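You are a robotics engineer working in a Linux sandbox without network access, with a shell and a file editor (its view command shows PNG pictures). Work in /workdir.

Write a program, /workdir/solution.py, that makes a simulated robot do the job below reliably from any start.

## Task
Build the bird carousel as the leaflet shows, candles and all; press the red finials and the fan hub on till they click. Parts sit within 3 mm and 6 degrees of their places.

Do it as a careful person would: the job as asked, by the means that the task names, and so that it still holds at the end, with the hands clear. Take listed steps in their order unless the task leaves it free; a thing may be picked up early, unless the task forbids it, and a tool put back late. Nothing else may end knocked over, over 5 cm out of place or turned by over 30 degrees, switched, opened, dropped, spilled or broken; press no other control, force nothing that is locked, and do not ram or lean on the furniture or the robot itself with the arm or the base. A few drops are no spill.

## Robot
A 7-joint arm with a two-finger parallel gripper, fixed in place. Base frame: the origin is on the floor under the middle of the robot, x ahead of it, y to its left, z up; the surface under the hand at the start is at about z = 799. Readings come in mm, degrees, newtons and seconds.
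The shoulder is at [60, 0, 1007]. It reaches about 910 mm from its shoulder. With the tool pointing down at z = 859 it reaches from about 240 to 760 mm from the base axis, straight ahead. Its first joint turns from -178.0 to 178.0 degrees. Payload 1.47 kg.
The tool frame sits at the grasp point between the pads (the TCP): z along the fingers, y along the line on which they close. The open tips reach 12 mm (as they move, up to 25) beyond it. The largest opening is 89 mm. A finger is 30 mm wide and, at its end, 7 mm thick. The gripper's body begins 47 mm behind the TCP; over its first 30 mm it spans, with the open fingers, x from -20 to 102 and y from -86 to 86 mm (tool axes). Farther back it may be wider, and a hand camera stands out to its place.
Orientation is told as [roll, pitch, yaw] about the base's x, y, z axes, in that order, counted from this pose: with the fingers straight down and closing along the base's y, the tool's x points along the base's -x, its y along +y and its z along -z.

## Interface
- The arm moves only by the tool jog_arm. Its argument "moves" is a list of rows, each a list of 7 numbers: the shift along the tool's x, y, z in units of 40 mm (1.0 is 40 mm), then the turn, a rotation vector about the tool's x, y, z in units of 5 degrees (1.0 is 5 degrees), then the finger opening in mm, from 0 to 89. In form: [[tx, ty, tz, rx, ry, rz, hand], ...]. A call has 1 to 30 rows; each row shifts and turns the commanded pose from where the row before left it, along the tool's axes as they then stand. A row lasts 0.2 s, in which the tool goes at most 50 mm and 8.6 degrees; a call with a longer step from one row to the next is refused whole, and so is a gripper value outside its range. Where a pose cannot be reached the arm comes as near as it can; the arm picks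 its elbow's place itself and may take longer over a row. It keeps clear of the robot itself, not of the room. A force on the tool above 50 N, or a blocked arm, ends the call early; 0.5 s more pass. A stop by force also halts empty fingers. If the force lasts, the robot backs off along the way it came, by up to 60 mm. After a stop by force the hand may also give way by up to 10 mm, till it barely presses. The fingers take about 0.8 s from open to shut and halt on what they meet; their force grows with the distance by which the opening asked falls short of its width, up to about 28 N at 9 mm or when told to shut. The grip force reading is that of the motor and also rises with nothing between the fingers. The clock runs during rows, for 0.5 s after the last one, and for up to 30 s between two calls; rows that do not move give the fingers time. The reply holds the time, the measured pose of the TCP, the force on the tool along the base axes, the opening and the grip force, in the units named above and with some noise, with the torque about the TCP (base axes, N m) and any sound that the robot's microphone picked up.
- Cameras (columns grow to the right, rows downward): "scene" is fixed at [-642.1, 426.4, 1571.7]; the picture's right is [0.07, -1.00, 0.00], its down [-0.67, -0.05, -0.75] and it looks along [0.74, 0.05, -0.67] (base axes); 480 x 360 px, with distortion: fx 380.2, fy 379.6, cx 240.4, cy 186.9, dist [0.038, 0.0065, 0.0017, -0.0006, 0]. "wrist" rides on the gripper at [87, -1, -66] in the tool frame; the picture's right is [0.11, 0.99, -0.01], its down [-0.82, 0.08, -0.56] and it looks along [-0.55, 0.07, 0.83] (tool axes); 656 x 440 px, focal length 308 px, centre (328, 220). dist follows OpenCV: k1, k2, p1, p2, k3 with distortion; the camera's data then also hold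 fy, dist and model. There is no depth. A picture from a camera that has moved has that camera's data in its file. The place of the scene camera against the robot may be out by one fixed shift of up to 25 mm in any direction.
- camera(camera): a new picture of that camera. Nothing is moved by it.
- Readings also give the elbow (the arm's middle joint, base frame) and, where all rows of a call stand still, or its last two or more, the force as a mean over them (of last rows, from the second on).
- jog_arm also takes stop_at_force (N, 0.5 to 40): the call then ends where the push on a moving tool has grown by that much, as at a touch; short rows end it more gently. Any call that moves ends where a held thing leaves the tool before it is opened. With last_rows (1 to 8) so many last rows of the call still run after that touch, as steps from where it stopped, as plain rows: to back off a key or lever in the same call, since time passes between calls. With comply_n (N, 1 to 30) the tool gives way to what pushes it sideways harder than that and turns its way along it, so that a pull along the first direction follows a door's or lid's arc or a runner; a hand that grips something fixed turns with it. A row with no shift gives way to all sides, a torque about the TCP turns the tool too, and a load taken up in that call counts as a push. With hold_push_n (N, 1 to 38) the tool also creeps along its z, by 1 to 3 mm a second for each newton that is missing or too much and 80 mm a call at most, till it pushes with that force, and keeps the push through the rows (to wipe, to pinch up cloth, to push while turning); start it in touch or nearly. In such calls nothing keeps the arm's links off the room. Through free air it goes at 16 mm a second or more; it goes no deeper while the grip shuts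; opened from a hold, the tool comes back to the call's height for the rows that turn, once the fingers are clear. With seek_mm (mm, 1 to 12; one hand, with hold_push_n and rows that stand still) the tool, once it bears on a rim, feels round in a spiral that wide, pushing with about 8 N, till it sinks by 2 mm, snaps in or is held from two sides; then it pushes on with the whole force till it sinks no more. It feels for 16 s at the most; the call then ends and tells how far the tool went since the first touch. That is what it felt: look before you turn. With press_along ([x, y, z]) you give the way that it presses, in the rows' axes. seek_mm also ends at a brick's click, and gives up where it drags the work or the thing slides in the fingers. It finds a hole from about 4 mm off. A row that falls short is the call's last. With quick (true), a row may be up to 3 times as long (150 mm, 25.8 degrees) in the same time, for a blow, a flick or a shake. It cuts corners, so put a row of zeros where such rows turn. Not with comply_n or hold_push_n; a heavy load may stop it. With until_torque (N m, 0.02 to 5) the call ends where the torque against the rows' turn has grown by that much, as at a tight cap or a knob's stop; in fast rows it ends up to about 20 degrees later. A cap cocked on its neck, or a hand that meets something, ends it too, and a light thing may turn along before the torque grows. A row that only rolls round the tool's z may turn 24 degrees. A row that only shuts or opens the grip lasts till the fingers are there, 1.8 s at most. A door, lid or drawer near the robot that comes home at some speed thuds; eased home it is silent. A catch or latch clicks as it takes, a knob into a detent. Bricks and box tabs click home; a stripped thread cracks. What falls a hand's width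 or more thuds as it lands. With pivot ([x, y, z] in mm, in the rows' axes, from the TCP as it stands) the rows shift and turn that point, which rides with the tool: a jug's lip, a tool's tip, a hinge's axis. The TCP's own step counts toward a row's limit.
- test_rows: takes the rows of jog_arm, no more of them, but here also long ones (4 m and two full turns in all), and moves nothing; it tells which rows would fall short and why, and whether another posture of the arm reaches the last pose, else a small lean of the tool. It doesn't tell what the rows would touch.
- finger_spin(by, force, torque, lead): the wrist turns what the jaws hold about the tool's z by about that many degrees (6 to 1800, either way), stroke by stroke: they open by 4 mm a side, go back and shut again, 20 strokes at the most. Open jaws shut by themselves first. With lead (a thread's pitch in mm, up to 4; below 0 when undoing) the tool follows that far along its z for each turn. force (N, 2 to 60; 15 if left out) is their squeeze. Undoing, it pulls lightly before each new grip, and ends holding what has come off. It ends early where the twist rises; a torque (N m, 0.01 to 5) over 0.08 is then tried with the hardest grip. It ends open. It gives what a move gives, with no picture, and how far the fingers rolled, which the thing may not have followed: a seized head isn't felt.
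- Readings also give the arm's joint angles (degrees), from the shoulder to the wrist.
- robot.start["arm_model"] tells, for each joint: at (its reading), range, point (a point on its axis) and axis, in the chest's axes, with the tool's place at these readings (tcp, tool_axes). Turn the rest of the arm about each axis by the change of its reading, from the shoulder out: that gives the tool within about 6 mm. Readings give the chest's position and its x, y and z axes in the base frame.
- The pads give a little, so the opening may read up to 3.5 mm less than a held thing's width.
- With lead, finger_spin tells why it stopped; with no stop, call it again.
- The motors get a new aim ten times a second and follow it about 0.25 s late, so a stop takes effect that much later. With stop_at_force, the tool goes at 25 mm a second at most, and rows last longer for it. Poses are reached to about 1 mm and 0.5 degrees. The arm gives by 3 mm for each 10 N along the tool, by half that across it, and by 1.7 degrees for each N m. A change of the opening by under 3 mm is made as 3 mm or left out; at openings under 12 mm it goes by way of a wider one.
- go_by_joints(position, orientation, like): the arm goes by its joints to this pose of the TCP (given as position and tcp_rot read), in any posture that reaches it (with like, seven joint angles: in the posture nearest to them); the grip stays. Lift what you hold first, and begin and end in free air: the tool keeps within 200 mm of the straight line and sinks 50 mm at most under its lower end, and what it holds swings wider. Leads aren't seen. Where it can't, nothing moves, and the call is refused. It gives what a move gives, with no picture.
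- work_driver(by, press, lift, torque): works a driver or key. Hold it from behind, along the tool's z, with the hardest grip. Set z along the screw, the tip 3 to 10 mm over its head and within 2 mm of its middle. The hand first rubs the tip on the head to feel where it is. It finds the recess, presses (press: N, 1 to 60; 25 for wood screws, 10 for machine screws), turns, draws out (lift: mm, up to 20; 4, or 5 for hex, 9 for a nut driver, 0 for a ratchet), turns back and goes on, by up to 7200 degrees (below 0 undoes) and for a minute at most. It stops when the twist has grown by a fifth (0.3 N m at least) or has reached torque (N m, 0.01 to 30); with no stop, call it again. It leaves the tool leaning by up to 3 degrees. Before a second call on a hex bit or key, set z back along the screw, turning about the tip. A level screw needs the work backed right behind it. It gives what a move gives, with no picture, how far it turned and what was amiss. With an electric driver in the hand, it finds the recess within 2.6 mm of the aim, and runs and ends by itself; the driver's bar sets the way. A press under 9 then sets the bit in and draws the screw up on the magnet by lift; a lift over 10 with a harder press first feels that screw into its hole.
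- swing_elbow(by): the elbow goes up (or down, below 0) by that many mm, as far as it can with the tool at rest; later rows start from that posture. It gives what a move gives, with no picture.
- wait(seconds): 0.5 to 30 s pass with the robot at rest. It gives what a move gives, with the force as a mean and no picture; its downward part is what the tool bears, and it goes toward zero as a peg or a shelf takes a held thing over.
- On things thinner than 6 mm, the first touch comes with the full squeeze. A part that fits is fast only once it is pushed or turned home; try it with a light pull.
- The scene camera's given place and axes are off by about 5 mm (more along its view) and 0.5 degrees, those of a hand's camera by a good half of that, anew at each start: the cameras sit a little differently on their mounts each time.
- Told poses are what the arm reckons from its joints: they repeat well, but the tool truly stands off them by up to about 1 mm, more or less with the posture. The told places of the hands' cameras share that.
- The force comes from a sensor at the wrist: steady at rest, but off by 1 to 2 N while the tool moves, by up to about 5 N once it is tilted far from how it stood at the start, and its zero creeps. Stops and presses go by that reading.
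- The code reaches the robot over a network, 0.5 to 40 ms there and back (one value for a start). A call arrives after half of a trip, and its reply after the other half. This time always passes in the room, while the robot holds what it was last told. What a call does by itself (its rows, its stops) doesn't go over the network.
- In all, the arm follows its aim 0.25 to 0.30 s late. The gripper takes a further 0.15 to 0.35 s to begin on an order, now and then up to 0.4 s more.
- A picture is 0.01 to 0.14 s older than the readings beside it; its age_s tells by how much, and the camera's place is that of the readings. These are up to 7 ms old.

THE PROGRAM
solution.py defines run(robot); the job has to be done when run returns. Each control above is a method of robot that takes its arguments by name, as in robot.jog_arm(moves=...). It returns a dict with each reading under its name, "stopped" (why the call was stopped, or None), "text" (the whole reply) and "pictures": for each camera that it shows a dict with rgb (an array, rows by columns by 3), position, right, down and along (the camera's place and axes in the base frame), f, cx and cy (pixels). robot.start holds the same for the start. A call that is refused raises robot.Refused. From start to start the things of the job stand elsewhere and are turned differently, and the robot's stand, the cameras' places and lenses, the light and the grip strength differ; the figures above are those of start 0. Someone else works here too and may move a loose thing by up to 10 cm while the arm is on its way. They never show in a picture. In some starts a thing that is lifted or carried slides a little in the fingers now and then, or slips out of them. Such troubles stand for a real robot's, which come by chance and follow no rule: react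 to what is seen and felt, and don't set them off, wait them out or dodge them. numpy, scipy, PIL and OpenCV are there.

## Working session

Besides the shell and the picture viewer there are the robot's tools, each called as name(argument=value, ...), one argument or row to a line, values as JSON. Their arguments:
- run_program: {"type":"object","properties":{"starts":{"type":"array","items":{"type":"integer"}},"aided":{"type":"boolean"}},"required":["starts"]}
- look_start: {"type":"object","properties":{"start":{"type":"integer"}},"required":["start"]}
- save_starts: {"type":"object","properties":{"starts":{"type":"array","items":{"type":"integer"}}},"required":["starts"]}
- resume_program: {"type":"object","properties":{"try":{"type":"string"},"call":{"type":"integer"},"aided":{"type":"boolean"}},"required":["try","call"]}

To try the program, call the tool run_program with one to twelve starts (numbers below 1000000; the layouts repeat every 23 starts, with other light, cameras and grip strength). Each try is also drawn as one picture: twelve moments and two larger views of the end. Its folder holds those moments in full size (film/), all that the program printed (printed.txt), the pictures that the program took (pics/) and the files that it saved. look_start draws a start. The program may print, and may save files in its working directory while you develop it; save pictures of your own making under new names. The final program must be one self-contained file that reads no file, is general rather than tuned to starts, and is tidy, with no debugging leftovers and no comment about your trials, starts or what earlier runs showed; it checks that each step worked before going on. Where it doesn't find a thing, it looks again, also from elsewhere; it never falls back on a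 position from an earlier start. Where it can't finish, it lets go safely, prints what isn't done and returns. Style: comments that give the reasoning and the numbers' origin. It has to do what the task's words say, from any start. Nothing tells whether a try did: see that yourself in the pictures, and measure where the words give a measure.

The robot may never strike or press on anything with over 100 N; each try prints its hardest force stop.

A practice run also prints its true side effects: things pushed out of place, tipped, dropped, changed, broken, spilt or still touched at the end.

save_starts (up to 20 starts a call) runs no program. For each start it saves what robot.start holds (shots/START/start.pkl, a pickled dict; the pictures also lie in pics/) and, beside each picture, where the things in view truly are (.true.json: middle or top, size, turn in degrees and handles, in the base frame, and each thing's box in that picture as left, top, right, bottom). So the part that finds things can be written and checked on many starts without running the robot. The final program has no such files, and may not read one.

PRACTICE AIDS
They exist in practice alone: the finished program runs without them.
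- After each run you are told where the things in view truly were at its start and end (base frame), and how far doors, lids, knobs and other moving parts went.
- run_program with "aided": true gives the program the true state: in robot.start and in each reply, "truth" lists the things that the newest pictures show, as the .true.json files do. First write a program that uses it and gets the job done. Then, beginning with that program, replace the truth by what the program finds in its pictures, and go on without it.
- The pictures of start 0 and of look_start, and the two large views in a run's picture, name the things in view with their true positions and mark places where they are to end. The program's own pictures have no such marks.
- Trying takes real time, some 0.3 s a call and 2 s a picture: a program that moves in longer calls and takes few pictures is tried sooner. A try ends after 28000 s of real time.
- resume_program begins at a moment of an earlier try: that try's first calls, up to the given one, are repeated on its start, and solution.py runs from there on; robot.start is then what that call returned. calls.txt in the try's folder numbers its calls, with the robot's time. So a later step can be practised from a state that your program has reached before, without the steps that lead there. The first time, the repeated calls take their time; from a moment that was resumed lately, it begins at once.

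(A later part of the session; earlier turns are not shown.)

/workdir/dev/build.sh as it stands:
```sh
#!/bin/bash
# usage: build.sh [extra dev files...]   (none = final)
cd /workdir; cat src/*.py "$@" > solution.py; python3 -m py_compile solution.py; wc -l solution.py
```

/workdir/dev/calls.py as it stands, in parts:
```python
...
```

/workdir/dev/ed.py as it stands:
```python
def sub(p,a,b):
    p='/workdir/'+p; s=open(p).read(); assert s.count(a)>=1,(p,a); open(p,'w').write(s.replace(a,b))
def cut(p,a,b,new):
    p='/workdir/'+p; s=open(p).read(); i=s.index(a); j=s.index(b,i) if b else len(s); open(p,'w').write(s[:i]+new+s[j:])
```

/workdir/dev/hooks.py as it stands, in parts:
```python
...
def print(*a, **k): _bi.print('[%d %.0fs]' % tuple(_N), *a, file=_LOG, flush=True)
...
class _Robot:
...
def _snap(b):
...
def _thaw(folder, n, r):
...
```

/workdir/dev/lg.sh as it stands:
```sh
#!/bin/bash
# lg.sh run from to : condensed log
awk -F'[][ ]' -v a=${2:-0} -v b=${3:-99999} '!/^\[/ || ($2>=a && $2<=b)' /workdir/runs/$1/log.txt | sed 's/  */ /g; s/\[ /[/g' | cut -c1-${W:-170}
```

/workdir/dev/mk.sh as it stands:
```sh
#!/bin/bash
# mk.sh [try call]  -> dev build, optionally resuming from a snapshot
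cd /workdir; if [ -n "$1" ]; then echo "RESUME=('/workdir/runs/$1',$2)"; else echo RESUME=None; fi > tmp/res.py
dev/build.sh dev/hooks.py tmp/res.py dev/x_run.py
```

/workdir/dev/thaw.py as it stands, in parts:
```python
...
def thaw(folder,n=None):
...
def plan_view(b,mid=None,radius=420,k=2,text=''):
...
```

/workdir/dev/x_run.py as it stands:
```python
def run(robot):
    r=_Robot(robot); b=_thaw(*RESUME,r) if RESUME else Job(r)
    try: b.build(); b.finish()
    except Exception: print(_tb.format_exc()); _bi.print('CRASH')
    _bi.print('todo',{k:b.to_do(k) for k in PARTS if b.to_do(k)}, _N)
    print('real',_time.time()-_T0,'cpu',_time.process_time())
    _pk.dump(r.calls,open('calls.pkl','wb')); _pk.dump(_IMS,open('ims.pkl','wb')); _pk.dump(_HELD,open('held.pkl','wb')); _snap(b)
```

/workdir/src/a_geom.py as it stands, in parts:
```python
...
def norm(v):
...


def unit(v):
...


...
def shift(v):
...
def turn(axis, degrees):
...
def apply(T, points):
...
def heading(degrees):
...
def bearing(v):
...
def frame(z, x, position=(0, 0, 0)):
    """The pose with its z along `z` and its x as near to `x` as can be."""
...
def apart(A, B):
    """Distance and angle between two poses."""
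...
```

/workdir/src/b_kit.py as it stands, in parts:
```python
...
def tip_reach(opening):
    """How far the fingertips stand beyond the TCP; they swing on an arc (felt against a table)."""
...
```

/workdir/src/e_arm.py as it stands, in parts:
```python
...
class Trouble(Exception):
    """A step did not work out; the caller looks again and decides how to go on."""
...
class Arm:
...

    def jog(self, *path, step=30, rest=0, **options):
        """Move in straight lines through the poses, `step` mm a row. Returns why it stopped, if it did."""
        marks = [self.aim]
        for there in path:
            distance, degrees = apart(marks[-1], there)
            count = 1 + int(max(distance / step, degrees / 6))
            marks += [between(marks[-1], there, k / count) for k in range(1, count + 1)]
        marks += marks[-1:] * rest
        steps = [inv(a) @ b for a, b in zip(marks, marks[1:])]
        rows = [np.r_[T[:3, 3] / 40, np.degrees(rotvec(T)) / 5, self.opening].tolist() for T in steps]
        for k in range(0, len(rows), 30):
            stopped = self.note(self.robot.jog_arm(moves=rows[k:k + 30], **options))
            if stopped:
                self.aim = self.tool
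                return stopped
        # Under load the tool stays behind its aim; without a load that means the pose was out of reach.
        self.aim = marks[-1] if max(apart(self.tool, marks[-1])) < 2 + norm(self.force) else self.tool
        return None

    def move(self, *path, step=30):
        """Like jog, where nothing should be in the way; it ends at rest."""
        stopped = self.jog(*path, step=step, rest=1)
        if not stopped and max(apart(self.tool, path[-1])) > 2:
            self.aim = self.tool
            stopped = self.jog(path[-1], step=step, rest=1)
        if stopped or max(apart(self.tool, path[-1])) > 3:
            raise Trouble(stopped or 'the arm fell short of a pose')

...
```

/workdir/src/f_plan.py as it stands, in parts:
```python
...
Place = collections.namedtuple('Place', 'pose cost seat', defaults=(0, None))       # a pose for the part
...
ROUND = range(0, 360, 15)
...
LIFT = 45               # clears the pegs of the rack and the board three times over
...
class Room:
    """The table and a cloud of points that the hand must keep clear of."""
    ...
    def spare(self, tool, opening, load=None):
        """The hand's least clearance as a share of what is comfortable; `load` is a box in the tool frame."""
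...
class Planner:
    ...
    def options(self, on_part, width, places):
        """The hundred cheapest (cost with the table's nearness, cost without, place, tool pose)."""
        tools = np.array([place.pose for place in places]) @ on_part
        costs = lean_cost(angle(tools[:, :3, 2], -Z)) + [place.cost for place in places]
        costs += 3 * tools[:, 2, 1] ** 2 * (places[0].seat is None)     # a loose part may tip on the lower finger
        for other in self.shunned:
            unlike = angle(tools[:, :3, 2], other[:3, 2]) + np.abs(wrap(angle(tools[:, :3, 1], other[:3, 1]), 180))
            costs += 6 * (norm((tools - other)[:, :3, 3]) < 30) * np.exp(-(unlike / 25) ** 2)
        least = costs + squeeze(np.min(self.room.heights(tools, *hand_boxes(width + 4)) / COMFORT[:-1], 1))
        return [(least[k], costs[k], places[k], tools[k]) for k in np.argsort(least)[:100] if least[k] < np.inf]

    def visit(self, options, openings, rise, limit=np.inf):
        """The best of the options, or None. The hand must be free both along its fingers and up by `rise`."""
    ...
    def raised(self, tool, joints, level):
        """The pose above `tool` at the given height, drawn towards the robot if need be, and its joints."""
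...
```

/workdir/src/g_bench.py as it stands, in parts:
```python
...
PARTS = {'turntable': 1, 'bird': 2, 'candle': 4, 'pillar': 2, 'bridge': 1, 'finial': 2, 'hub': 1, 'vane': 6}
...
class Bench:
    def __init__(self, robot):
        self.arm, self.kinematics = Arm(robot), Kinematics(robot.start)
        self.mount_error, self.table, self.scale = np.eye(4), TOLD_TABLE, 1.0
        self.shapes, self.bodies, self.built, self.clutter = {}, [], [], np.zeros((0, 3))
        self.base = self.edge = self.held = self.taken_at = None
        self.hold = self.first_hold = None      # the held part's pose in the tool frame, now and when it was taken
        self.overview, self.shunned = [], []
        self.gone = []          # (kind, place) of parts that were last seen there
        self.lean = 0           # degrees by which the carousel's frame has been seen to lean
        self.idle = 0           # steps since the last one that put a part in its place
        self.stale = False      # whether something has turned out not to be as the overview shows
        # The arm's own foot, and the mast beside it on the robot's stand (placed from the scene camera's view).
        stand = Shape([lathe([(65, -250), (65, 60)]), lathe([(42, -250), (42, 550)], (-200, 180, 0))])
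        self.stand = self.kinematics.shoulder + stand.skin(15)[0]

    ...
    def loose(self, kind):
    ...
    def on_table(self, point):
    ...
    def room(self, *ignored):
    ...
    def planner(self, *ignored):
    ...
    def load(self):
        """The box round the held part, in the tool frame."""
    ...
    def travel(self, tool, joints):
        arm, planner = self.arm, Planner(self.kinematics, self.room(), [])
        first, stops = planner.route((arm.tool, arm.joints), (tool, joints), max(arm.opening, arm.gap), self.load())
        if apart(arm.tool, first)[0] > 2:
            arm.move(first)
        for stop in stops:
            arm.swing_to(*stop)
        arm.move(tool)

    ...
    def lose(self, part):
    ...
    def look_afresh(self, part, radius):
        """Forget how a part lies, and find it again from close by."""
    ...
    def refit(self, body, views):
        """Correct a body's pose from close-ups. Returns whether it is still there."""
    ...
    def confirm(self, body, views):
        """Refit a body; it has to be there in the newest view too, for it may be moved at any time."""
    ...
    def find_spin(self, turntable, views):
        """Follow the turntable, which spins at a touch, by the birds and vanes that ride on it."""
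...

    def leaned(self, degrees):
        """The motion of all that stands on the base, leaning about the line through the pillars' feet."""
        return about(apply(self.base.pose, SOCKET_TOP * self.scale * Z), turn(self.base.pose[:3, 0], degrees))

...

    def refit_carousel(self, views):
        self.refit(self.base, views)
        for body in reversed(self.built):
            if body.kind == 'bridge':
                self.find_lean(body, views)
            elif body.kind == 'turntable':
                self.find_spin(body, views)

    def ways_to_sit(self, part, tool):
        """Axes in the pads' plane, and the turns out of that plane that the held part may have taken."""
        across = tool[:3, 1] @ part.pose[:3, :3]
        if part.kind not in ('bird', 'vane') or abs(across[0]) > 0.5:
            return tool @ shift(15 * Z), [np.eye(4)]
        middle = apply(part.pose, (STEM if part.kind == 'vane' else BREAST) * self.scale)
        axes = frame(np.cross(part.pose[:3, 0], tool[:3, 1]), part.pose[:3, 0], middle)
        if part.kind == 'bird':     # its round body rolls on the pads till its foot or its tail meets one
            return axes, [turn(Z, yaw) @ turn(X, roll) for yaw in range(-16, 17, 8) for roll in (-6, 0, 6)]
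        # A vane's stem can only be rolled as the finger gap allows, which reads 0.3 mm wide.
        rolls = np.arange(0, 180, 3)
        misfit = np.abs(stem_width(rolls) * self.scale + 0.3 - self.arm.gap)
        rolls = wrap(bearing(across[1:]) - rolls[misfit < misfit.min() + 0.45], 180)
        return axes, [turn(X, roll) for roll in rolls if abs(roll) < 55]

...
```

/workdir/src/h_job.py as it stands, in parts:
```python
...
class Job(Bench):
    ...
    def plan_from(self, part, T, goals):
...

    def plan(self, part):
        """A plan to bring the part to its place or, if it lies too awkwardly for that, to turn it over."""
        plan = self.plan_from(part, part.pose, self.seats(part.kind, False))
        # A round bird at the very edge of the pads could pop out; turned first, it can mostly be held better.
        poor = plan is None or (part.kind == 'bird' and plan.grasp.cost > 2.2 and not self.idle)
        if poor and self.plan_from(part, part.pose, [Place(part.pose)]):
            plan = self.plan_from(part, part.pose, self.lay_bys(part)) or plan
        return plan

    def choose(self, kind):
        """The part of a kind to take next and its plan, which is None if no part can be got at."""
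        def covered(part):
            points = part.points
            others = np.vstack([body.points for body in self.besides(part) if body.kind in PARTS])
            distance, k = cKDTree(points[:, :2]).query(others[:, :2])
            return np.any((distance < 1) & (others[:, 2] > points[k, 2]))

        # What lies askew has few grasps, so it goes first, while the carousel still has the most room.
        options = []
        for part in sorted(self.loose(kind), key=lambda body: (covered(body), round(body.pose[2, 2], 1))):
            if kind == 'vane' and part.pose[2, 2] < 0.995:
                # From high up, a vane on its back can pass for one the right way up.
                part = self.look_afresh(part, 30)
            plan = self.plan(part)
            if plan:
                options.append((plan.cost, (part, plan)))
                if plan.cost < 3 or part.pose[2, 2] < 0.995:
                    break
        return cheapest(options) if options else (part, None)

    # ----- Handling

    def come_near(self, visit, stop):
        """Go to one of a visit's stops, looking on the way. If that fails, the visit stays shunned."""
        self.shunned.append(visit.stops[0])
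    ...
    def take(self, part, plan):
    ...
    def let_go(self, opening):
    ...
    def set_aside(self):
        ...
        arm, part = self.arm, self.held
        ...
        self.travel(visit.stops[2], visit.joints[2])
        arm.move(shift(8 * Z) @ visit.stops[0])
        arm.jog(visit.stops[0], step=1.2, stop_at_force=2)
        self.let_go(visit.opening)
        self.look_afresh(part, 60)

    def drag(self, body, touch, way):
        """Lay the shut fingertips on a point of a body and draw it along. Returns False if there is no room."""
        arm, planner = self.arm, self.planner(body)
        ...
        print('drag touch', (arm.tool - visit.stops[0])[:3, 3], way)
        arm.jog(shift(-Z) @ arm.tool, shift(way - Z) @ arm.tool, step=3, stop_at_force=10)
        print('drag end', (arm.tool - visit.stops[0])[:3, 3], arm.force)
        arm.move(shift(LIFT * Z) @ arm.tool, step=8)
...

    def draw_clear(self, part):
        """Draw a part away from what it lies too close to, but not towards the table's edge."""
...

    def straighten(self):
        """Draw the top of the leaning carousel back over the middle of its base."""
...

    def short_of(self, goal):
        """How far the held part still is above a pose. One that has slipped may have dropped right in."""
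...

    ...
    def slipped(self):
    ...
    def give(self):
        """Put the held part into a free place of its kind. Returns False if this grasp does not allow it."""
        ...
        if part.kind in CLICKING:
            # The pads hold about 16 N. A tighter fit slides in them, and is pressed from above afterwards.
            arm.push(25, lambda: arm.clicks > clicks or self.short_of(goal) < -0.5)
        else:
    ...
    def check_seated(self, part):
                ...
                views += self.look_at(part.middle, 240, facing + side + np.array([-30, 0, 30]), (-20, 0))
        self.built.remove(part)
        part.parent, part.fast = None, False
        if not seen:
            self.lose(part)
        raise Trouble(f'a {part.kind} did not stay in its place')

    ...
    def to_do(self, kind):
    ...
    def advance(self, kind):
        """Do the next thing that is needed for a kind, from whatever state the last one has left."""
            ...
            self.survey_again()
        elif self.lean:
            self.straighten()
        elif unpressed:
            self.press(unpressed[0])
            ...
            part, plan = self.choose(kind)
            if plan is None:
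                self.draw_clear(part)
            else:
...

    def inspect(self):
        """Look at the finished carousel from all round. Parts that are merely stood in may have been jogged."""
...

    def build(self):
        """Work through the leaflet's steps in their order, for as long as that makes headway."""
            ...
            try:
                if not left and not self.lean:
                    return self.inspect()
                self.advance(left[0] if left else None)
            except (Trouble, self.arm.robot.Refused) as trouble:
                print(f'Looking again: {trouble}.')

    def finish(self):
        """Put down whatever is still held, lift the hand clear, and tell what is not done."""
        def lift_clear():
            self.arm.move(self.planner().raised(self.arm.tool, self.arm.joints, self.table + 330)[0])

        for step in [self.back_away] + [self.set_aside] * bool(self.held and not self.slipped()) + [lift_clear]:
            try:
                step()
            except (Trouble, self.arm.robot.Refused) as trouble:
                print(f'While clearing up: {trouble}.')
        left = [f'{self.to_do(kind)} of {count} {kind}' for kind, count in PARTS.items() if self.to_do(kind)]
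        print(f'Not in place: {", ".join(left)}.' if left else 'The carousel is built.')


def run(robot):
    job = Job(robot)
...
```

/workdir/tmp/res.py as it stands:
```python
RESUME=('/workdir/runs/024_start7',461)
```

View /workdir/runs/025_start7/film.png

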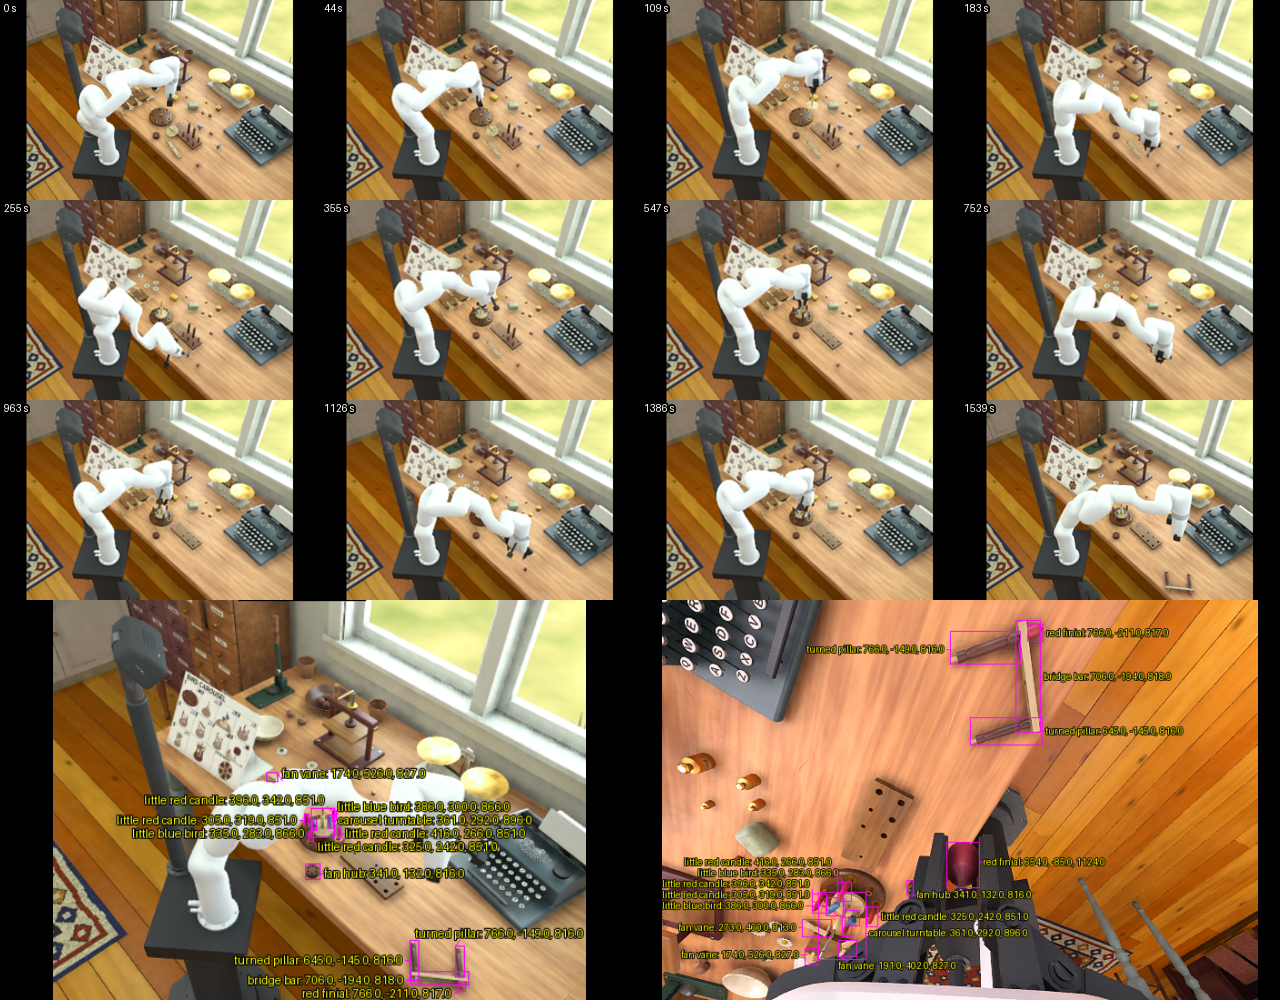

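```bash
cd /workdir
cat > dev/tr.py <<'EOF'
# tr.py run word from to : true places of things whose name holds the word, whenever they change
import pickle,sys
last=None
for n,name,k,d in pickle.load(open('/workdir/runs/%s/calls.pkl'%sys.argv[1],'rb')):
    if int(sys.argv[3])<=n<=int(sys.argv[4]) and name=='camera' and 'truth' in d:
        s=' | '.join('%s %s y%d t%d'%(t['name'].split()[-1][:4],[int(x) for x in t['centre']],t.get('yaw',0),t.get('tilt',0)) for t in d['truth'] if any(w in t['name'] for w in sys.argv[2].split(',')))
        if s and s!=last: print(n,s)
        last=s or last
EOF
python3 dev/tr.py 025_start7 bridge,pillar,turntable 800 960 | cut -c1-150 | head -24; python3 dev/tr.py 024_start7 bridge,pillar,turntable 340 450 | cut -c1-150 | tail -8
```

```text
800 turn [366, 289, 896] y106 t5 | pill [379, 231, 885] y-36 t5 | pill [350, 345, 895] y133 t9 | bar [370, 286, 936] y103 t9
850 turn [363, 289, 896] y107 t4 | pill [378, 231, 885] y-36 t5 | pill [348, 345, 895] y133 t7 | bar [367, 285, 936] y104 t7
887 turn [363, 289, 896] y107 t4 | pill [378, 231, 885] y-36 t4 | pill [348, 345, 895] y133 t7 | bar [366, 286, 936] y104 t7
926 turn [361, 291, 896] y107 t0 | pill [376, 233, 884] y-36 t1 | pill [344, 350, 896] y132 t5 | bar [361, 290, 936] y105 t5
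944 turn [361, 289, 896] y107 t3 | pill [377, 231, 885] y-35 t4 | pill [343, 347, 895] y133 t6 | bar [361, 285, 936] y106 t5
341 turn [361, 292, 896] y106 t0 | pill [375, 234, 884] y-36 t0 | pill [346, 350, 884] y138 t0 | bar [428, 309, 1030] y104 t1
343 turn [361, 292, 896] y106 t0 | pill [375, 234, 884] y-36 t0 | pill [346, 350, 884] y138 t0 | bar [360, 292, 1005] y104 t1
353 turn [361, 292, 896] y106 t0 | pill [375, 234, 884] y-36 t0 | pill [346, 350, 884] y138 t0 | bar [361, 292, 930] y104 t0
390 turn [360, 292, 896] y106 t0 | pill [375, 234, 884] y-37 t0 | pill [346, 350, 884] y140 t0 | bar [361, 292, 930] y105 t0
447 turn [366, 289, 896] y106 t5 | pill [380, 231, 885] y-36 t6 | pill [350, 345, 895] y133 t9 | bar [370, 286, 936] y103 t9
```

```bash
cd /workdir
cat > tmp/e.py <<'EOF'
exec(open('/workdir/dev/ed.py').read())
sub('src/g_bench.py',"        self.lean = 0           # degrees by which the carousel's frame has been seen to lean\n",'')
cut('src/g_bench.py','    def leaned','    def ways_to_sit','''    def refit_carousel(self, views):
        self.refit(self.base, views)
        for body in self.built:
            if body.kind == 'turntable':
                self.find_spin(body, views)

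''')
cut('src/h_job.py','    def straighten','    def short_of','')
sub('src/h_job.py','''                if not left and not self.lean:
                    return self.inspect()
                self.advance(left[0] if left else None)
''','''                if not left:
                    return self.inspect()
                self.advance(left[0])
''')
sub('src/h_job.py','''        elif self.lean:
            self.straighten()
''','')
sub('src/h_job.py','''            # The pads hold about 16 N. A tighter fit slides in them, and is pressed from above afterwards.
''','''            # The pads hold about 16 N. A tighter fit slides in them and is pressed from above afterwards,
            # for a finger that slid down onto the bridge's end would lever the far pillar out.
''')
sub('src/h_job.py','''        self.built.remove(part)
        part.parent, part.fast = None, False
        if not seen:
            self.lose(part)
''','''        if not part.fast:       # pulling at a part that has clicked would lift all that it is fixed to
            self.built.remove(part)
            part.parent = None
            if not seen:
                self.lose(part)
''')
sub('src/e_arm.py','def jog(self, *path, step=30,','def jog(self, *path, step=15,')
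sub('src/e_arm.py','def move(self, *path, step=30)','def move(self, *path, step=15)')
sub('src/g_bench.py','            arm.move(first)\n','            arm.move(first, step=30)\n')
sub('src/h_job.py','''        arm.move(shift(8 * Z) @ visit.stops[0])
        arm.jog(visit.stops[0], step=1.2, stop_at_force=2)
''','''        if not arm.jog(shift(8 * Z) @ visit.stops[0], step=5, stop_at_force=4):
            arm.jog(visit.stops[0], step=1.2, stop_at_force=2)
''')
cut('src/h_job.py','    def finish','            try:\n                step()','''    def finish(self):
        """Put down whatever is still held, lift the hand clear, and tell what is not done."""
        arm = self.arm

        def put_down_here():
            if self.held and not self.slipped():
                arm.jog(shift((self.table - arm.tool[2, 3]) * Z) @ arm.tool, step=5, stop_at_force=3)
                self.let_go(arm.gap + 8)

        def lift_clear():
            arm.move(self.planner().raised(arm.tool, arm.joints, self.table + 330)[0])

        holding = self.held is not None and not self.slipped()
        for step in [self.back_away] + [self.set_aside] * holding + [put_down_here, lift_clear]:
''')
EOF
python3 tmp/e.py && dev/mk.sh 024_start2 692
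```

```text
2157 solution.py
```

resume_program(
  try="024_start2",
  call=692,
  aided=true,
)

```text
start 2: the program ran to its end; ended at 1827 s after 461 calls; force stops 0; side effects: none; picture: runs/026_start2/film.png
truly, at the start (base frame, mm): carousel turntable middle [433.0, 293.0, 878.0], turned 84.0 degrees; little blue bird middle [535.0, -19.0, 819.0], turned 148.0 degrees; little blue bird middle [708.0, 286.0, 819.0], turned 33.0 degrees; turned pillar middle [512.0, 259.0, 866.0], turned -30.0 degrees; turned pillar middle [548.0, 230.0, 866.0], turned 67.0 degrees; bridge bar middle [362.0, 197.0, 805.0], turned -76.0 degrees; fan vane middle [24.0, 579.0, 810.0], turned -137.0 degrees; fan vane middle [129.0, 599.0, 820.0], turned 107.0 degrees; fan vane middle [196.0, 619.0, 820.0], turned 107.0 degrees; fan vane middle [93.0, 473.0, 820.0], turned -73.0 degrees; fan vane middle [160.0, 493.0, 820.0], turned -73.0 degrees; fan vane middle [227.0, 513.0, 820.0], turned -73.0 degrees; little red candle middle [482.0, 223.0, 832.0], turned -173.0 degrees; little red candle middle [518.0, 194.0, 832.0], turned -99.0 degrees; little red candle middle [555.0, 165.0, 832.0], turned 167.0 degrees; little red candle middle [584.0, 201.0, 832.0], turned 60.0 degrees
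truly, at the end (base frame, mm): carousel turntable middle [335.0, 406.0, 891.0], turned -9.0 degrees; little blue bird middle [339.0, 434.0, 860.0], turned 174.0 degrees; little blue bird middle [331.0, 379.0, 860.0], turned -8.0 degrees; turned pillar middle [397.0, 405.0, 880.0], turned 70.0 degrees; turned pillar middle [273.0, 408.0, 880.0], turned 40.0 degrees; bridge bar middle [334.0, 407.0, 927.0], turned 179.0 degrees; fan vane middle [354.0, 359.0, 971.0], turned -69.0 degrees; fan vane middle [316.0, 454.0, 971.0], turned 112.0 degrees; fan vane middle [302.0, 366.0, 971.0], turned -128.0 degrees; fan vane middle [366.0, 447.0, 971.0], turned 52.0 degrees; fan vane middle [284.0, 414.0, 971.0], turned 172.0 degrees; fan vane middle [386.0, 399.0, 971.0], turned -8.0 degrees; little red candle middle [293.0, 358.0, 846.0], turned 166.0 degrees; little red candle middle [377.0, 455.0, 845.0], turned 66.0 degrees; little red candle middle [295.0, 456.0, 845.0], turned 39.0 degrees; little red candle middle [375.0, 357.0, 846.0], turned 72.0 degrees
todo {} [1153, 1827.2]
```

```bash
cd /workdir && W=120 dev/lg.sh 026_start2 | grep -E 'TROUBLE|Traceback|INSPECT|heard|drag|search vane r60|lower|SLID' | head -30; ls runs/024_start8/snap7*.pkl; dev/mk.sh 024_start8 $(ls runs/024_start8/snap7*.pkl | sed 's/.*snap//; s/.pkl//' | awk '$1<780' | tail -1); cat tmp/res.py
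```

```text
[739 1184s] search vane r60 1.5s ['0.79 [521. 20. 810.] t130']
[785 1266s] search vane r60 1.4s ['0.78 [537. 4. 811.] t169']
[831 1346s] search vane r60 1.5s ['0.84 [524. 14. 810.] t79']
[855 1379s] TROUBLE the held thing left the tool; the commanded pose is now the measured one
[884 1412s] search vane r600 5.2s ['0.74 [494. 129. 810.] t78', '0.33 [-242. 360. 822.] t13']
[919 1467s] lower vane 0 [0. 0.] before [0.31 -0.34 16.17] after [0.23 0.11 0.92] entry 12.9 False
[950 1511s] lower vane 0 [0. 0.] before [0.07 -0.34 16.3 ] after [0.07 0.06 0.3 ] entry 12.9 False
[978 1551s] lower vane 0 [0. 0.] before [-0.13 -0.1 15.02] after [0.27 0.4 0.42] entry 12.9 False
[1008 1593s] lower vane 0 [0. 0.] before [0.34 0.04 16.16] after [0.27 -0.18 1.16] entry 12.9 False
[1037 1633s] lower vane 0 [0. 0.] before [-0.21 0.07 15.47] after [-0. 0.41 11.7 ] entry 12.9 True
[1042 1638s] lower vane 1 [0. 0.] before [0.03 -0.2 15.5 ] after [0.33 -0.02 11.5 ] entry 12.9 True
[1047 1646s] lower vane 2 [1. 0.] before [0.81 -0.08 16.2 ] after [0.71 -0.28 0.5 ] entry 12.9 False
[1089 1741s] search vane r60 1.6s ['0.83 [518. 20. 806.] t38']
[1111 1774s] held vane m 0.69 gap 9.9 foot [-1.2 -9.78 0.05] r [28.45 -2. 17.96] SLID
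[1121 1790s] lower vane 0 [0. 0.] before [-0.21 0.09 16.28] after [-0.15 0.03 2.7 ] entry 12.9 True
[1152 1820s] INSPECT []
runs/024_start8/snap719.pkl
runs/024_start8/snap767.pkl
runs/024_start8/snap780.pkl
2157 solution.py
RESUME=('/workdir/runs/024_start8',767)
```

resume_program(
  try="024_start8",
  call=767,
  aided=true,
)

```text
start 8: the program ran to its end; ended at 2578 s after 1007 calls; force stops 0; side effects: none; picture: runs/027_start8/film.png
truly, at the start (base frame, mm): carousel turntable middle [494.0, 278.0, 889.0], turned 86.0 degrees; little blue bird middle [714.0, 113.0, 828.0], turned -156.0 degrees; little blue bird middle [349.0, 477.0, 828.0], turned -144.0 degrees; turned pillar middle [569.0, 233.0, 877.0], turned -30.0 degrees; turned pillar middle [601.0, 198.0, 877.0], turned 140.0 degrees; bridge bar middle [318.0, 158.0, 815.0], turned -56.0 degrees; fan vane middle [1.0, 521.0, 818.0], turned -84.0 degrees; fan vane middle [88.0, 585.0, 830.0], turned 132.0 degrees; fan vane middle [141.0, 632.0, 830.0], turned 132.0 degrees; fan vane middle [85.0, 421.0, 815.0], turned -46.0 degrees; fan vane middle [233.0, 510.0, 815.0], turned -176.0 degrees; fan vane middle [138.0, 326.0, 815.0], turned 113.0 degrees; little red candle middle [534.0, 200.0, 842.0], turned 69.0 degrees; little red candle middle [567.0, 166.0, 842.0], turned -100.0 degrees; little red candle middle [599.0, 131.0, 842.0], turned 92.0 degrees; little red candle middle [634.0, 163.0, 842.0], turned 97.0 degrees
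truly, at the end (base frame, mm): carousel turntable middle [273.0, 359.0, 902.0], turned 147.0 degrees; little blue bird middle [289.0, 383.0, 871.0], turned 145.0 degrees; little blue bird middle [258.0, 335.0, 871.0], turned -34.0 degrees; turned pillar middle [222.0, 394.0, 891.0], turned -102.0 degrees; turned pillar middle [325.0, 322.0, 891.0], turned -70.0 degrees; bridge bar middle [274.0, 359.0, 939.0], turned -35.0 degrees; fan vane middle [321.0, 381.0, 983.0], turned 25.0 degrees; fan vane middle [226.0, 337.0, 983.0], turned -155.0 degrees; fan vane middle [317.0, 329.0, 983.0], turned -35.0 degrees; fan vane middle [85.0, 423.0, 815.0], turned -47.0 degrees; fan vane middle [230.0, 389.0, 984.0], turned 145.0 degrees; fan vane middle [269.0, 307.0, 983.0], turned -95.0 degrees; little red candle middle [279.0, 294.0, 856.0], turned -32.0 degrees; little red candle middle [268.0, 423.0, 856.0], turned -38.0 degrees; little red candle middle [211.0, 341.0, 856.0], turned -38.0 degrees; red finial middle [222.0, 394.0, 956.0], turned 161.0 degrees
todo {'vane': 1} [1774, 2578.1]
```

```bash
cd /workdir && W=140 dev/lg.sh 027_start8 | grep -E 'TROUBLE|Traceback|INSPECT|heard|drag|search vane|lower|SLID|PLAN' | head -20; W=170 dev/lg.sh 026_start2 1055 1125 | grep -E 'PLAN|took|held|short'; python3 dev/calls.py 026_start2 850 856 | cut -c1-200
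```

```text
[781 1122s] search vane r30 2.5s ['0.85 [85. 421. 815.] t37']
[781 1122s] PLAN none 1.2s
[781 1122s] PLAN none 0.8s
[790 1148s] drag touch [-0.07 0.55 -1.56] [20. -34.64 0. ]
[791 1152s] drag end [20.23 -34.85 -3.46] [-0.7 0. 0.3]
[807 1169s] search vane r70 3.5s ['0.86 [85. 421. 815.] t37']
[821 1185s] search vane r30 2.4s ['0.84 [85. 421. 815.] t37']
[821 1185s] PLAN none 1.1s
[821 1185s] PLAN none 0.8s
[830 1205s] drag touch [-0.23 1.16 -1.73] [20. -34.64 0. ]
[831 1209s] drag end [19.97 -34.04 -3.43] [-0.3 0.5 0.2]
[847 1227s] search vane r70 3.9s ['0.85 [85. 421. 815.] t37']
[861 1242s] search vane r30 2.6s ['0.85 [85. 421. 815.] t37']
[861 1242s] PLAN none 1.1s
[861 1242s] PLAN none 0.8s
[869 1263s] drag touch [-0.73 0.13 -1.63] [10. -17.32 0. ]
[870 1265s] drag end [9.97 -17.67 -2.23] [-0.2 -0.2 0.5]
[886 1286s] search vane r70 3.1s ['0.87 [85. 421. 815.] t37']
[900 1301s] search vane r30 2.6s ['0.81 [85. 421. 816.] t37']
[900 1301s] PLAN none 1.2s
[1056 1656s] PLAN 1.9s seat grasp [15.04 0. 26.74] z[0. 0. -1.] yaw 0.0 w 9.4 costs 3.0 1.9 3.2 lean 0 0 open 18 [87. 14. 0. 121. -0. 45. 160.] [56. 9. 0. 101. -0. 70. 4.
[1064 1676s] took vane gap 9.6 width 9.4 off [-0.08 -0.61 0.69]
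[1066 1678s] held vane m 0.69 gap 9.6 foot [-0.41 0.48 -0.01] r [-1.33 -0.37 0.08] 
[1101 1754s] PLAN 6.1s seat grasp [12.74 -12.61 23.97] z[0.5 0.5 -0.71] yaw -18.3 w 14.6 costs 7.2 0.1 1.1 lean 19 30 open 18 [-7. 15. 0. 121. 21. 54. -133.] [56. -9. 0. 
[1109 1772s] took vane gap 11.1 width 14.6 off [-0. 1.02 -1.17]
[1111 1774s] held vane m 0.69 gap 9.9 foot [-1.2 -9.78 0.05] r [28.45 -2. 17.96] SLID
[1118 1783s] held vane m 0.73 gap 9.9 foot [0.15 -0.25 -0.08] r [0.25 0.06 0.23] 
850 jog r14 [-0.1 -0.3 65.1 -0.1 0.1 0. ] pos[516.0, 12.7, 830.5] rot[11.1, -8.0, 18.3] J[ -3. 8. 0. 133. 22. 37. 141.] F[0.7, -1.1, 0.1] g16.8
851 jog r3 [ 0. -0. 0. 0. 0. 0.] pos[516.0, 11.4, 830.2] rot[11.3, -7.6, 18.3] J[ -3. 8. 0. 133. 22. 38. 141.] F[0.8, -0.9, -0.2] g12.9
852 jog r7 [ -6.3 8.7 -43.7 0. 0. 0. ] pos[516.1, 11.4, 875.3] rot[11.3, -7.5, 18.3] J[ -3. 3. -0. 131. 19. 45. 144.] F[1.0, -1.2, 0.0] g12.9
854 jog r2 [ -3.3 4.7 -23.1 -0.1 0.5 -0.2] pos[515.8, 10.8, 899.6] rot[11.4, -7.4, 18.4] J[ -3. 1. -1. 129. 18. 49. 146.] F[0.7, -0.9, 0.0] g12.9
855 go_ r1 [ 12. -11. -0. 141. 68. 56. 140.] pos[494.5, 99.7, 915.3] rot[24.6, -10.0, 14.1] J[ -0. -3. 3. 133. 34. 52. 144.] F[0.3, 0.6, -0.1] g0.0 the held thing left the tool; the commanded pose is 
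856 jog r16 [ -37.3 87.9 -192.1 -0. -0. -0. ] pos[494.6, 95.4, 1129.9] rot[24.4, -10.0, 13.7] J[ -2. -11. 1. 106. 27. 83. 160.] F[0.5, -1.0, -0.3] g0.0
```

```bash
cd /workdir && cat > tmp/e.py <<'EOF'
exec(open('/workdir/dev/ed.py').read())
sub('src/h_job.py','''        arm.jog(shift(-Z) @ arm.tool, shift(way - Z) @ arm.tool, step=3, stop_at_force=10)
''','''        arm.jog(rest=8, hold_push_n=3)
        print('drag press', (arm.tool - visit.stops[0])[:3, 3], arm.force)
        arm.jog(shift(way) @ arm.aim, step=2, hold_push_n=3)
''')
EOF
python3 tmp/e.py; cat > dev/x_one.py <<'EOF'
def run(robot):
    r=_Robot(robot); b=_thaw(*RESUME,r)
    try:
        for _ in range(STEPS):
            try: b.advance([k for k in PARTS if b.to_do(k)][0]); b.idle+=1
            except Trouble: pass
    except Exception: print(_tb.format_exc()); _bi.print('CRASH')
    _pk.dump(r.calls,open('calls.pkl','wb')); _pk.dump(_IMS,open('ims.pkl','wb')); _pk.dump(_HELD,open('held.pkl','wb')); _snap(b)
EOF
cat > dev/mk1.sh <<'EOF'
#!/bin/bash
# mk1.sh try call steps -> dev build that does only so many advance() steps from a snapshot
cd /workdir; echo "RESUME=('/workdir/runs/$1',$2); STEPS=$3" > tmp/res.py
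dev/build.sh dev/hooks.py tmp/res.py dev/x_one.py
EOF
chmod +x dev/mk1.sh; dev/mk1.sh 024_start8 767 1
```

```text
2160 solution.py
```

resume_program(
  try="024_start8",
  call=767,
  aided=true,
)

```text
start 8: the program ran to its end; ended at 1172 s after 40 calls; force stops 0; side effects: none; picture: runs/028_start8/film.png
truly, at the start (base frame, mm): carousel turntable middle [494.0, 278.0, 889.0], turned 86.0 degrees; little blue bird middle [714.0, 113.0, 828.0], turned -156.0 degrees; little blue bird middle [349.0, 477.0, 828.0], turned -144.0 degrees; turned pillar middle [569.0, 233.0, 877.0], turned -30.0 degrees; turned pillar middle [601.0, 198.0, 877.0], turned 140.0 degrees; bridge bar middle [318.0, 158.0, 815.0], turned -56.0 degrees; fan vane middle [1.0, 521.0, 818.0], turned -84.0 degrees; fan vane middle [88.0, 585.0, 830.0], turned 132.0 degrees; fan vane middle [141.0, 632.0, 830.0], turned 132.0 degrees; fan vane middle [85.0, 421.0, 815.0], turned -46.0 degrees; fan vane middle [233.0, 510.0, 815.0], turned -176.0 degrees; fan vane middle [138.0, 326.0, 815.0], turned 113.0 degrees; little red candle middle [534.0, 200.0, 842.0], turned 69.0 degrees; little red candle middle [567.0, 166.0, 842.0], turned -100.0 degrees; little red candle middle [599.0, 131.0, 842.0], turned 92.0 degrees; little red candle middle [634.0, 163.0, 842.0], turned 97.0 degrees
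truly, at the end (base frame, mm): carousel turntable middle [273.0, 359.0, 902.0], turned 147.0 degrees; turned pillar middle [222.0, 394.0, 891.0], turned -102.0 degrees; fan vane middle [86.0, 422.0, 815.0], turned -47.0 degrees; fan vane middle [269.0, 307.0, 983.0], turned -95.0 degrees; little red candle middle [211.0, 341.0, 856.0], turned -38.0 degrees; vane board middle [126.0, 544.0, 818.0], turned -48.0 degrees; carousel base middle [274.0, 358.0, 824.0], turned -35.0 degrees; daisy head middle [277.0, 630.0, 816.0], turned 10.0 degrees; daisy head middle [353.0, 613.0, 816.0], turned -148.0 degrees; beeswax block middle [441.0, 509.0, 830.0], turned -18.0 degrees; daisy head middle [313.0, 695.0, 816.0], turned 9.0 degrees
truly, parts that move: flower press crank turns from 0 (shut) to 1800 (open) degrees: 0 at the start, 0 to 0 on the way, 0 at the end
```

```bash
cd /workdir && W=140 dev/lg.sh 028_start8 | grep -E 'TROUBLE|Traceback|TEXT|drag|search vane|lower|SLID|PLAN' | head -20
```

```text
[780 1121s] search vane r30 2.5s ['0.85 [85. 421. 815.] t37']
[780 1121s] PLAN none 1.3s
[780 1121s] PLAN none 0.9s
[789 1148s] drag touch [0.79 0.14 -1.79] [20. -34.64 0. ]
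[790 1150s] drag press [0.99 0.04 -2.19] [-1. 0.5 3.1]
[791 1154s] drag end [22.99 -34.36 -9.59] [-0.3 0.2 -0.1]
[807 1172s] search vane r70 3.4s ['0.85 [85. 422. 816.] t37']
```

```bash
cd /workdir; cat > tmp/e.py <<'EOF'
exec(open('/workdir/dev/ed.py').read())
cut('src/h_job.py','    def drag','    def short_of','''    def visit_to_push(self, part, way):
        """Where to set the shut fingertips down behind a part, to push it along `way`; None without room."""
        planner, lane = self.planner(part), frame(Z, way, self.on_table(part.middle))
        x, y, z = apply(inv(lane), part.points).T
        rear = x[(np.abs(y) < 4) & (z > 4)].min(initial=0)
        places = [Place(lane @ shift((rear - back, side, 2 + abs(lean) / 8)) @ turn(Z, yaw) @ turn(X, lean),
                        back / 4 + abs(side) / 4)
                  for back in (12, 16, 20) for side in (0, -4, 4) for yaw in range(0, 360, 90) for lean in (0, -15, 15)]
        # The hand needs room all along its way, so the things round it are smeared the other way.
        smeared = [planner.room.points - t * way for t in (0, 0.4, 0.8, 1.2)]
        planner.room = Room(np.vstack(smeared + [part.points]), self.table)
        return planner.visit(planner.options(frame(-Z, X, tip_reach(0) * Z), 0, places), [0], LIFT)

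    def push_clear(self, part):
        """Push a part away from what it lies too close to, but not towards the table's edge."""
        arm, others, points = self.arm, cKDTree(self.room(part).points), part.points[::4]

        def inland(way):
            return apply(inv(self.edge), points + way)[:, 0].min()

        def crowding(way):
            return sum(np.mean(1 / (others.query(points + t * way)[0] + 2) ** 2) for t in (0.15, 0.4, 0.7, 1))

        ways = [length * heading(a) for length in (20, 40) for a in ROUND]
        for way in sorted((way for way in ways if inland(way) > min(20, inland(0))), key=crowding)[:16]:
            visit = self.visit_to_push(part, way)
            if visit:
                arm.opening = 0
                self.confirm(part, self.come_near(visit, 2))
                self.shunned.append(visit.stops[0])     # a second push should be another one
                arm.jog(visit.stops[0], step=4, stop_at_force=3)
                print('shove down', (arm.tool - visit.stops[0])[:3, 3], way)
                if apart(arm.tool, visit.stops[0])[0] < 3:
                    arm.jog(shift(way + 5 * unit(way)) @ arm.aim, step=3, stop_at_force=5)
                print('shove end', (arm.tool - visit.stops[0])[:3, 3], arm.force)
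                arm.move(shift(-3 * unit(way)) @ arm.aim, shift(LIFT * Z - 3 * unit(way)) @ arm.aim, step=8)
                self.look_afresh(part, 70)
                return
        self.stale = True
        raise Trouble(f'the hand cannot get at a {part.kind}')

''')
sub('src/h_job.py','self.draw_clear(part)','self.push_clear(part)')
EOF
python3 tmp/e.py; dev/mk1.sh 024_start8 767 3
```

```text
2160 solution.py
```

resume_program(
  try="024_start8",
  call=767,
  aided=true,
)

```text
start 8: the program ran to its end; ended at 1277 s after 113 calls; force stops 0; side effects: none; picture: runs/029_start8/film.png
truly, at the start (base frame, mm): carousel turntable middle [494.0, 278.0, 889.0], turned 86.0 degrees; little blue bird middle [714.0, 113.0, 828.0], turned -156.0 degrees; little blue bird middle [349.0, 477.0, 828.0], turned -144.0 degrees; turned pillar middle [569.0, 233.0, 877.0], turned -30.0 degrees; turned pillar middle [601.0, 198.0, 877.0], turned 140.0 degrees; bridge bar middle [318.0, 158.0, 815.0], turned -56.0 degrees; fan vane middle [1.0, 521.0, 818.0], turned -84.0 degrees; fan vane middle [88.0, 585.0, 830.0], turned 132.0 degrees; fan vane middle [141.0, 632.0, 830.0], turned 132.0 degrees; fan vane middle [85.0, 421.0, 815.0], turned -46.0 degrees; fan vane middle [233.0, 510.0, 815.0], turned -176.0 degrees; fan vane middle [138.0, 326.0, 815.0], turned 113.0 degrees; little red candle middle [534.0, 200.0, 842.0], turned 69.0 degrees; little red candle middle [567.0, 166.0, 842.0], turned -100.0 degrees; little red candle middle [599.0, 131.0, 842.0], turned 92.0 degrees; little red candle middle [634.0, 163.0, 842.0], turned 97.0 degrees
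truly, at the end (base frame, mm): carousel turntable middle [273.0, 359.0, 902.0], turned 147.0 degrees; little blue bird middle [258.0, 335.0, 871.0], turned -34.0 degrees; turned pillar middle [222.0, 394.0, 891.0], turned -102.0 degrees; turned pillar middle [325.0, 322.0, 891.0], turned -70.0 degrees; bridge bar middle [274.0, 359.0, 939.0], turned -35.0 degrees; fan vane middle [226.0, 337.0, 983.0], turned -155.0 degrees; fan vane middle [317.0, 329.0, 983.0], turned -35.0 degrees; fan vane middle [58.0, 447.0, 815.0], turned -56.0 degrees; fan vane middle [269.0, 307.0, 983.0], turned -95.0 degrees; little red candle middle [279.0, 294.0, 856.0], turned -32.0 degrees; little red candle middle [211.0, 341.0, 856.0], turned -38.0 degrees; fan hub middle [273.0, 359.0, 974.0], turned -155.0 degrees; vane board middle [127.0, 545.0, 818.0], turned -48.0 degrees; carousel base middle [274.0, 358.0, 824.0], turned -35.0 degrees; daisy head middle [277.0, 630.0, 816.0], turned 10.0 degrees; carousel leaflet middle [-110.0, 801.0, 950.0], turned -38.0 degrees
truly, parts that move: flower press crank turns from 0 (shut) to 1800 (open) degrees: 0 at the start, 0 to 0 on the way, 0 at the end
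```

```bash
cd /workdir && W=140 dev/lg.sh 029_start8 | grep -E 'TROUBLE|Traceback|TEXT|shove|search vane|lower|SLID|PLAN|seated|Error' | head -20
```

```text
[781 1122s] search vane r30 2.7s ['0.83 [85. 421. 815.] t37']
[781 1122s] PLAN none 1.4s
[781 1122s] PLAN none 0.8s
[789 1150s] shove down [-0.42 -0.29 0.33] [-17.32 10. 0. ]
[790 1152s] shove end [-22.82 12.51 1.03] [0. -0.1 3.2]
[806 1172s] search vane r70 3.1s ['0.84 [73. 428. 815.] t37']
[820 1188s] search vane r30 2.6s ['0.84 [73. 428. 815.] t37']
[820 1188s] PLAN none 1.3s
[820 1188s] PLAN none 1.0s
[828 1210s] shove down [-0.35 -0.05 -1.22] [-14.14 14.14 0. ]
[829 1212s] shove end [-18.55 18.65 -0.02] [0.1 -0.3 2.4]
[844 1230s] search vane r70 1.9s ['0.77 [62. 443. 815.] t37']
[856 1242s] search vane r30 1.8s ['0.76 [62. 443. 815.] t37']
[856 1242s] PLAN none 1.5s
[856 1242s] PLAN none 1.2s
[864 1258s] shove down [0.56 -0.37 0.33] [-14.14 14.14 0. ]
[865 1261s] shove end [-14.34 14.33 1.03] [-0.6 -0.2 -0.1]
[880 1277s] search vane r70 3.1s ['0.77 [57. 446. 816.] t37']
```

```bash
cd /workdir && cat > dev/t_push.py <<'EOF'
exec(open('/workdir/dev/thaw.py').read())
b=thaw('024_start8',780)
part=b.loose('vane')[0]
others, points = cKDTree(b.room(part).points), part.points[::4]
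inland=lambda way: apply(inv(b.edge), points + way)[:, 0].min()
crowding=lambda way: sum(np.mean(1 / (others.query(points + t * way)[0] + 2) ** 2) for t in (0.15, 0.4, 0.7, 1))
ways = [length * heading(a) for length in (20, 40) for a in ROUND]
print(inland(0), others.query(part.points)[0].min())
for way in sorted((way for way in ways if inland(way) > min(20, inland(0))), key=crowding)[:10]:
    lane=frame(Z, way, b.on_table(part.middle)); x, y, z = apply(inv(lane), part.points).T
    rear = x[(np.abs(y) < 4) & (z > 4)].min(initial=0)
    R=Room(np.vstack([b.planner(part).room.points - t * way for t in (0, 0.4, 0.8, 1.2)]),b.table); R2=Room(part.points,-1e9)
    best=max((min(R.spare(T,0),R2.spare(T,0)),back,side,yaw,lean) for back in (12,16,20) for side in (0,-4,4,-8,8,-12,12) for yaw in (0,90,180,270) for lean in (0,-15,15) for T in [lane @ shift((rear - back, side, 2 + abs(lean) / 8)) @ turn(Z, yaw) @ turn(X, lean)@frame(-Z, X, tip_reach(0) * Z)])
    T=shift(way)@part.pose
    print('%.0f %.0f'%(norm(way),bearing(way)),'rear %.0f'%rear,np.array(best),bool(b.visit_to_push(part,way)),bool(b.plan_from(part,T,[Place(T)])))
EOF
python3 dev/t_push.py
```

```text
28.577085665989387 3.026789925877142
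40 -60 rear -40 [ -0.52  20.   -12.   180.    15.  ] False True
20 -60 rear -40 [ -0.6  20.  -12.  180.   15. ] False True
40 -45 rear -41 [ -0.75  20.   -12.   180.     0.  ] False True
20 -45 rear -41 [ -0.6  20.    4.  180.   15. ] False True
20 150 rear -31 [  0.57  20.    12.   270.   -15.  ] True False
40 -30 rear -41 [  0.32  20.   -12.   180.   -15.  ] False True
20 -30 rear -41 [  0.32  20.   -12.   180.   -15.  ] False True
20 135 rear -33 [  0.57  20.    12.   270.   -15.  ] True False
40 -15 rear -14 [  0.57  20.    -4.   180.   -15.  ] True True
20 -15 rear -14 [  0.57  20.    -4.   180.   -15.  ] True True
```

```bash
cd /workdir && cat > tmp/e.py <<'EOF'
exec(open('/workdir/dev/ed.py').read())
cut('src/h_job.py','        places = [Place(lane @ shift((rear','        # The hand needs room all along','''        places = [Place(lane @ shift((rear - back, side, 2 + abs(lean) / 8)) @ turn(Z, yaw) @ turn(X, lean),
                        back / 4 + abs(side) / 2)
                  for back, side, yaw, lean in itertools.product((12, 16, 20), (0, -4, 4, -7, 7), range(0, 360, 90),
                                                                 range(-30, 31, 15))]
''')
cut('src/h_job.py','        for way in sorted((way for way in ways if inland','                arm.opening = 0','''        ways = sorted((way for way in ways if inland(way) > min(20, inland(0))), key=crowding)[:16]
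        for way in sorted(ways, key=lambda way: not self.can_take(part, shift(way) @ part.pose)):
            visit = self.visit_to_push(part, way)
            if visit:
''')
sub('src/h_job.py','''    def plan(self, part):''','''    def can_take(self, part, T):
        return self.plan_from(part, T, [Place(T)]) is not None

    def plan(self, part):''')
sub('src/h_job.py','if poor and self.plan_from(part, part.pose, [Place(part.pose)]):','if poor and self.can_take(part, part.pose):')
sub('src/f_plan.py','"""The hundred cheapest (cost','"""The cheapest few hundred (cost')
sub('src/f_plan.py','np.argsort(least)[:100]','np.argsort(least)[:300]')
EOF
python3 tmp/e.py; sed -i 's/(0,-15,15) for T/(0,-15,15,-30,30) for T/; s/(0,-4,4,-8,8,-12,12)/(0,-4,4,-7,7)/' dev/t_push.py; python3 dev/t_push.py
```

```text
28.577085665989387 3.026789925877142
40 -60 rear -40 [ -0.91  16.    -7.   270.   -30.  ] False True
20 -60 rear -40 [ -0.91  16.    -7.   270.   -30.  ] False True
40 -45 rear -41 [ -0.59  16.    -4.   270.   -30.  ] False True
20 -45 rear -41 [ -0.59  16.     0.   270.   -30.  ] False True
20 150 rear -31 [  0.57  20.     7.   270.   -15.  ] True False
40 -30 rear -41 [  0.31  20.    -7.   180.   -30.  ] False True
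20 -30 rear -41 [  0.31  20.    -7.   180.   -30.  ] False True
20 135 rear -33 [  0.57  20.     7.   270.   -15.  ] True False
40 -15 rear -14 [  0.61  20.    -4.   180.   -30.  ] True True
20 -15 rear -14 [  0.61  20.    -4.   180.   -30.  ] True True
```

```bash
cd /workdir && cat > tmp/t.py <<'EOF'
exec(open('/workdir/dev/thaw.py').read())
b=thaw('024_start8',780)
part=b.loose('vane')[0]
way=20*heading(-45)
lane=frame(Z, way, b.on_table(part.middle))
for side in (0,-4,-7):
  for yaw in (0,180):
    T=lane @ shift((-41 - 20, side, 2)) @ turn(Z, yaw)@frame(-Z, X, tip_reach(0) * Z)
    print(side,yaw,{k:round(float(Room(P,-1e9).spare(T,0)),2) for k,P in [(x.kind,x.points) for x in b.bodies]+[('clut',b.clutter),('stand',b.stand)] if Room(P,-1e9).spare(T,0)<1})
c=b.clutter[norm((b.clutter-part.middle)[:,:2])<130]; print(len(c),c.min(0),c.max(0),b.table)
cv2.imwrite('tmp/m.png',plan_view(b,part.middle,150,3,'8'))
EOF
python3 tmp/t.py
```

```text
0 0 {'board': 0.72, 'clut': -1.43}
0 180 {'board': 0.72, 'clut': -1.43}
-4 0 {'clut': -1.01}
-4 180 {'clut': -1.01}
-7 0 {'clut': -0.82}
-7 180 {'clut': -0.82}
104 [ 18.28 450.13 814.12] [ 42.84 475.01 864.12] 809.1223920215742
```

View /workdir/tmp/m.png

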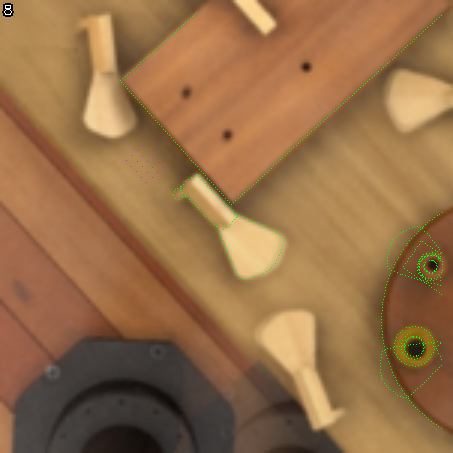

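```bash
cd /workdir && cat > tmp/e.py <<'EOF'
exec(open('/workdir/dev/ed.py').read())
cut('src/h_job.py','            if plan is None:\n                self.push_clear','    def inspect','''            if plan:
                self.take(part, plan)
                if plan.give.place.seat:
                    self.give()
            elif self.idle:
                self.push_clear(part)
            else:
                self.stale = True       # a nook between parts that are gone by now may have passed for clutter

''')
EOF
python3 tmp/e.py; dev/mk.sh 024_start8 767
```

```text
2166 solution.py
```

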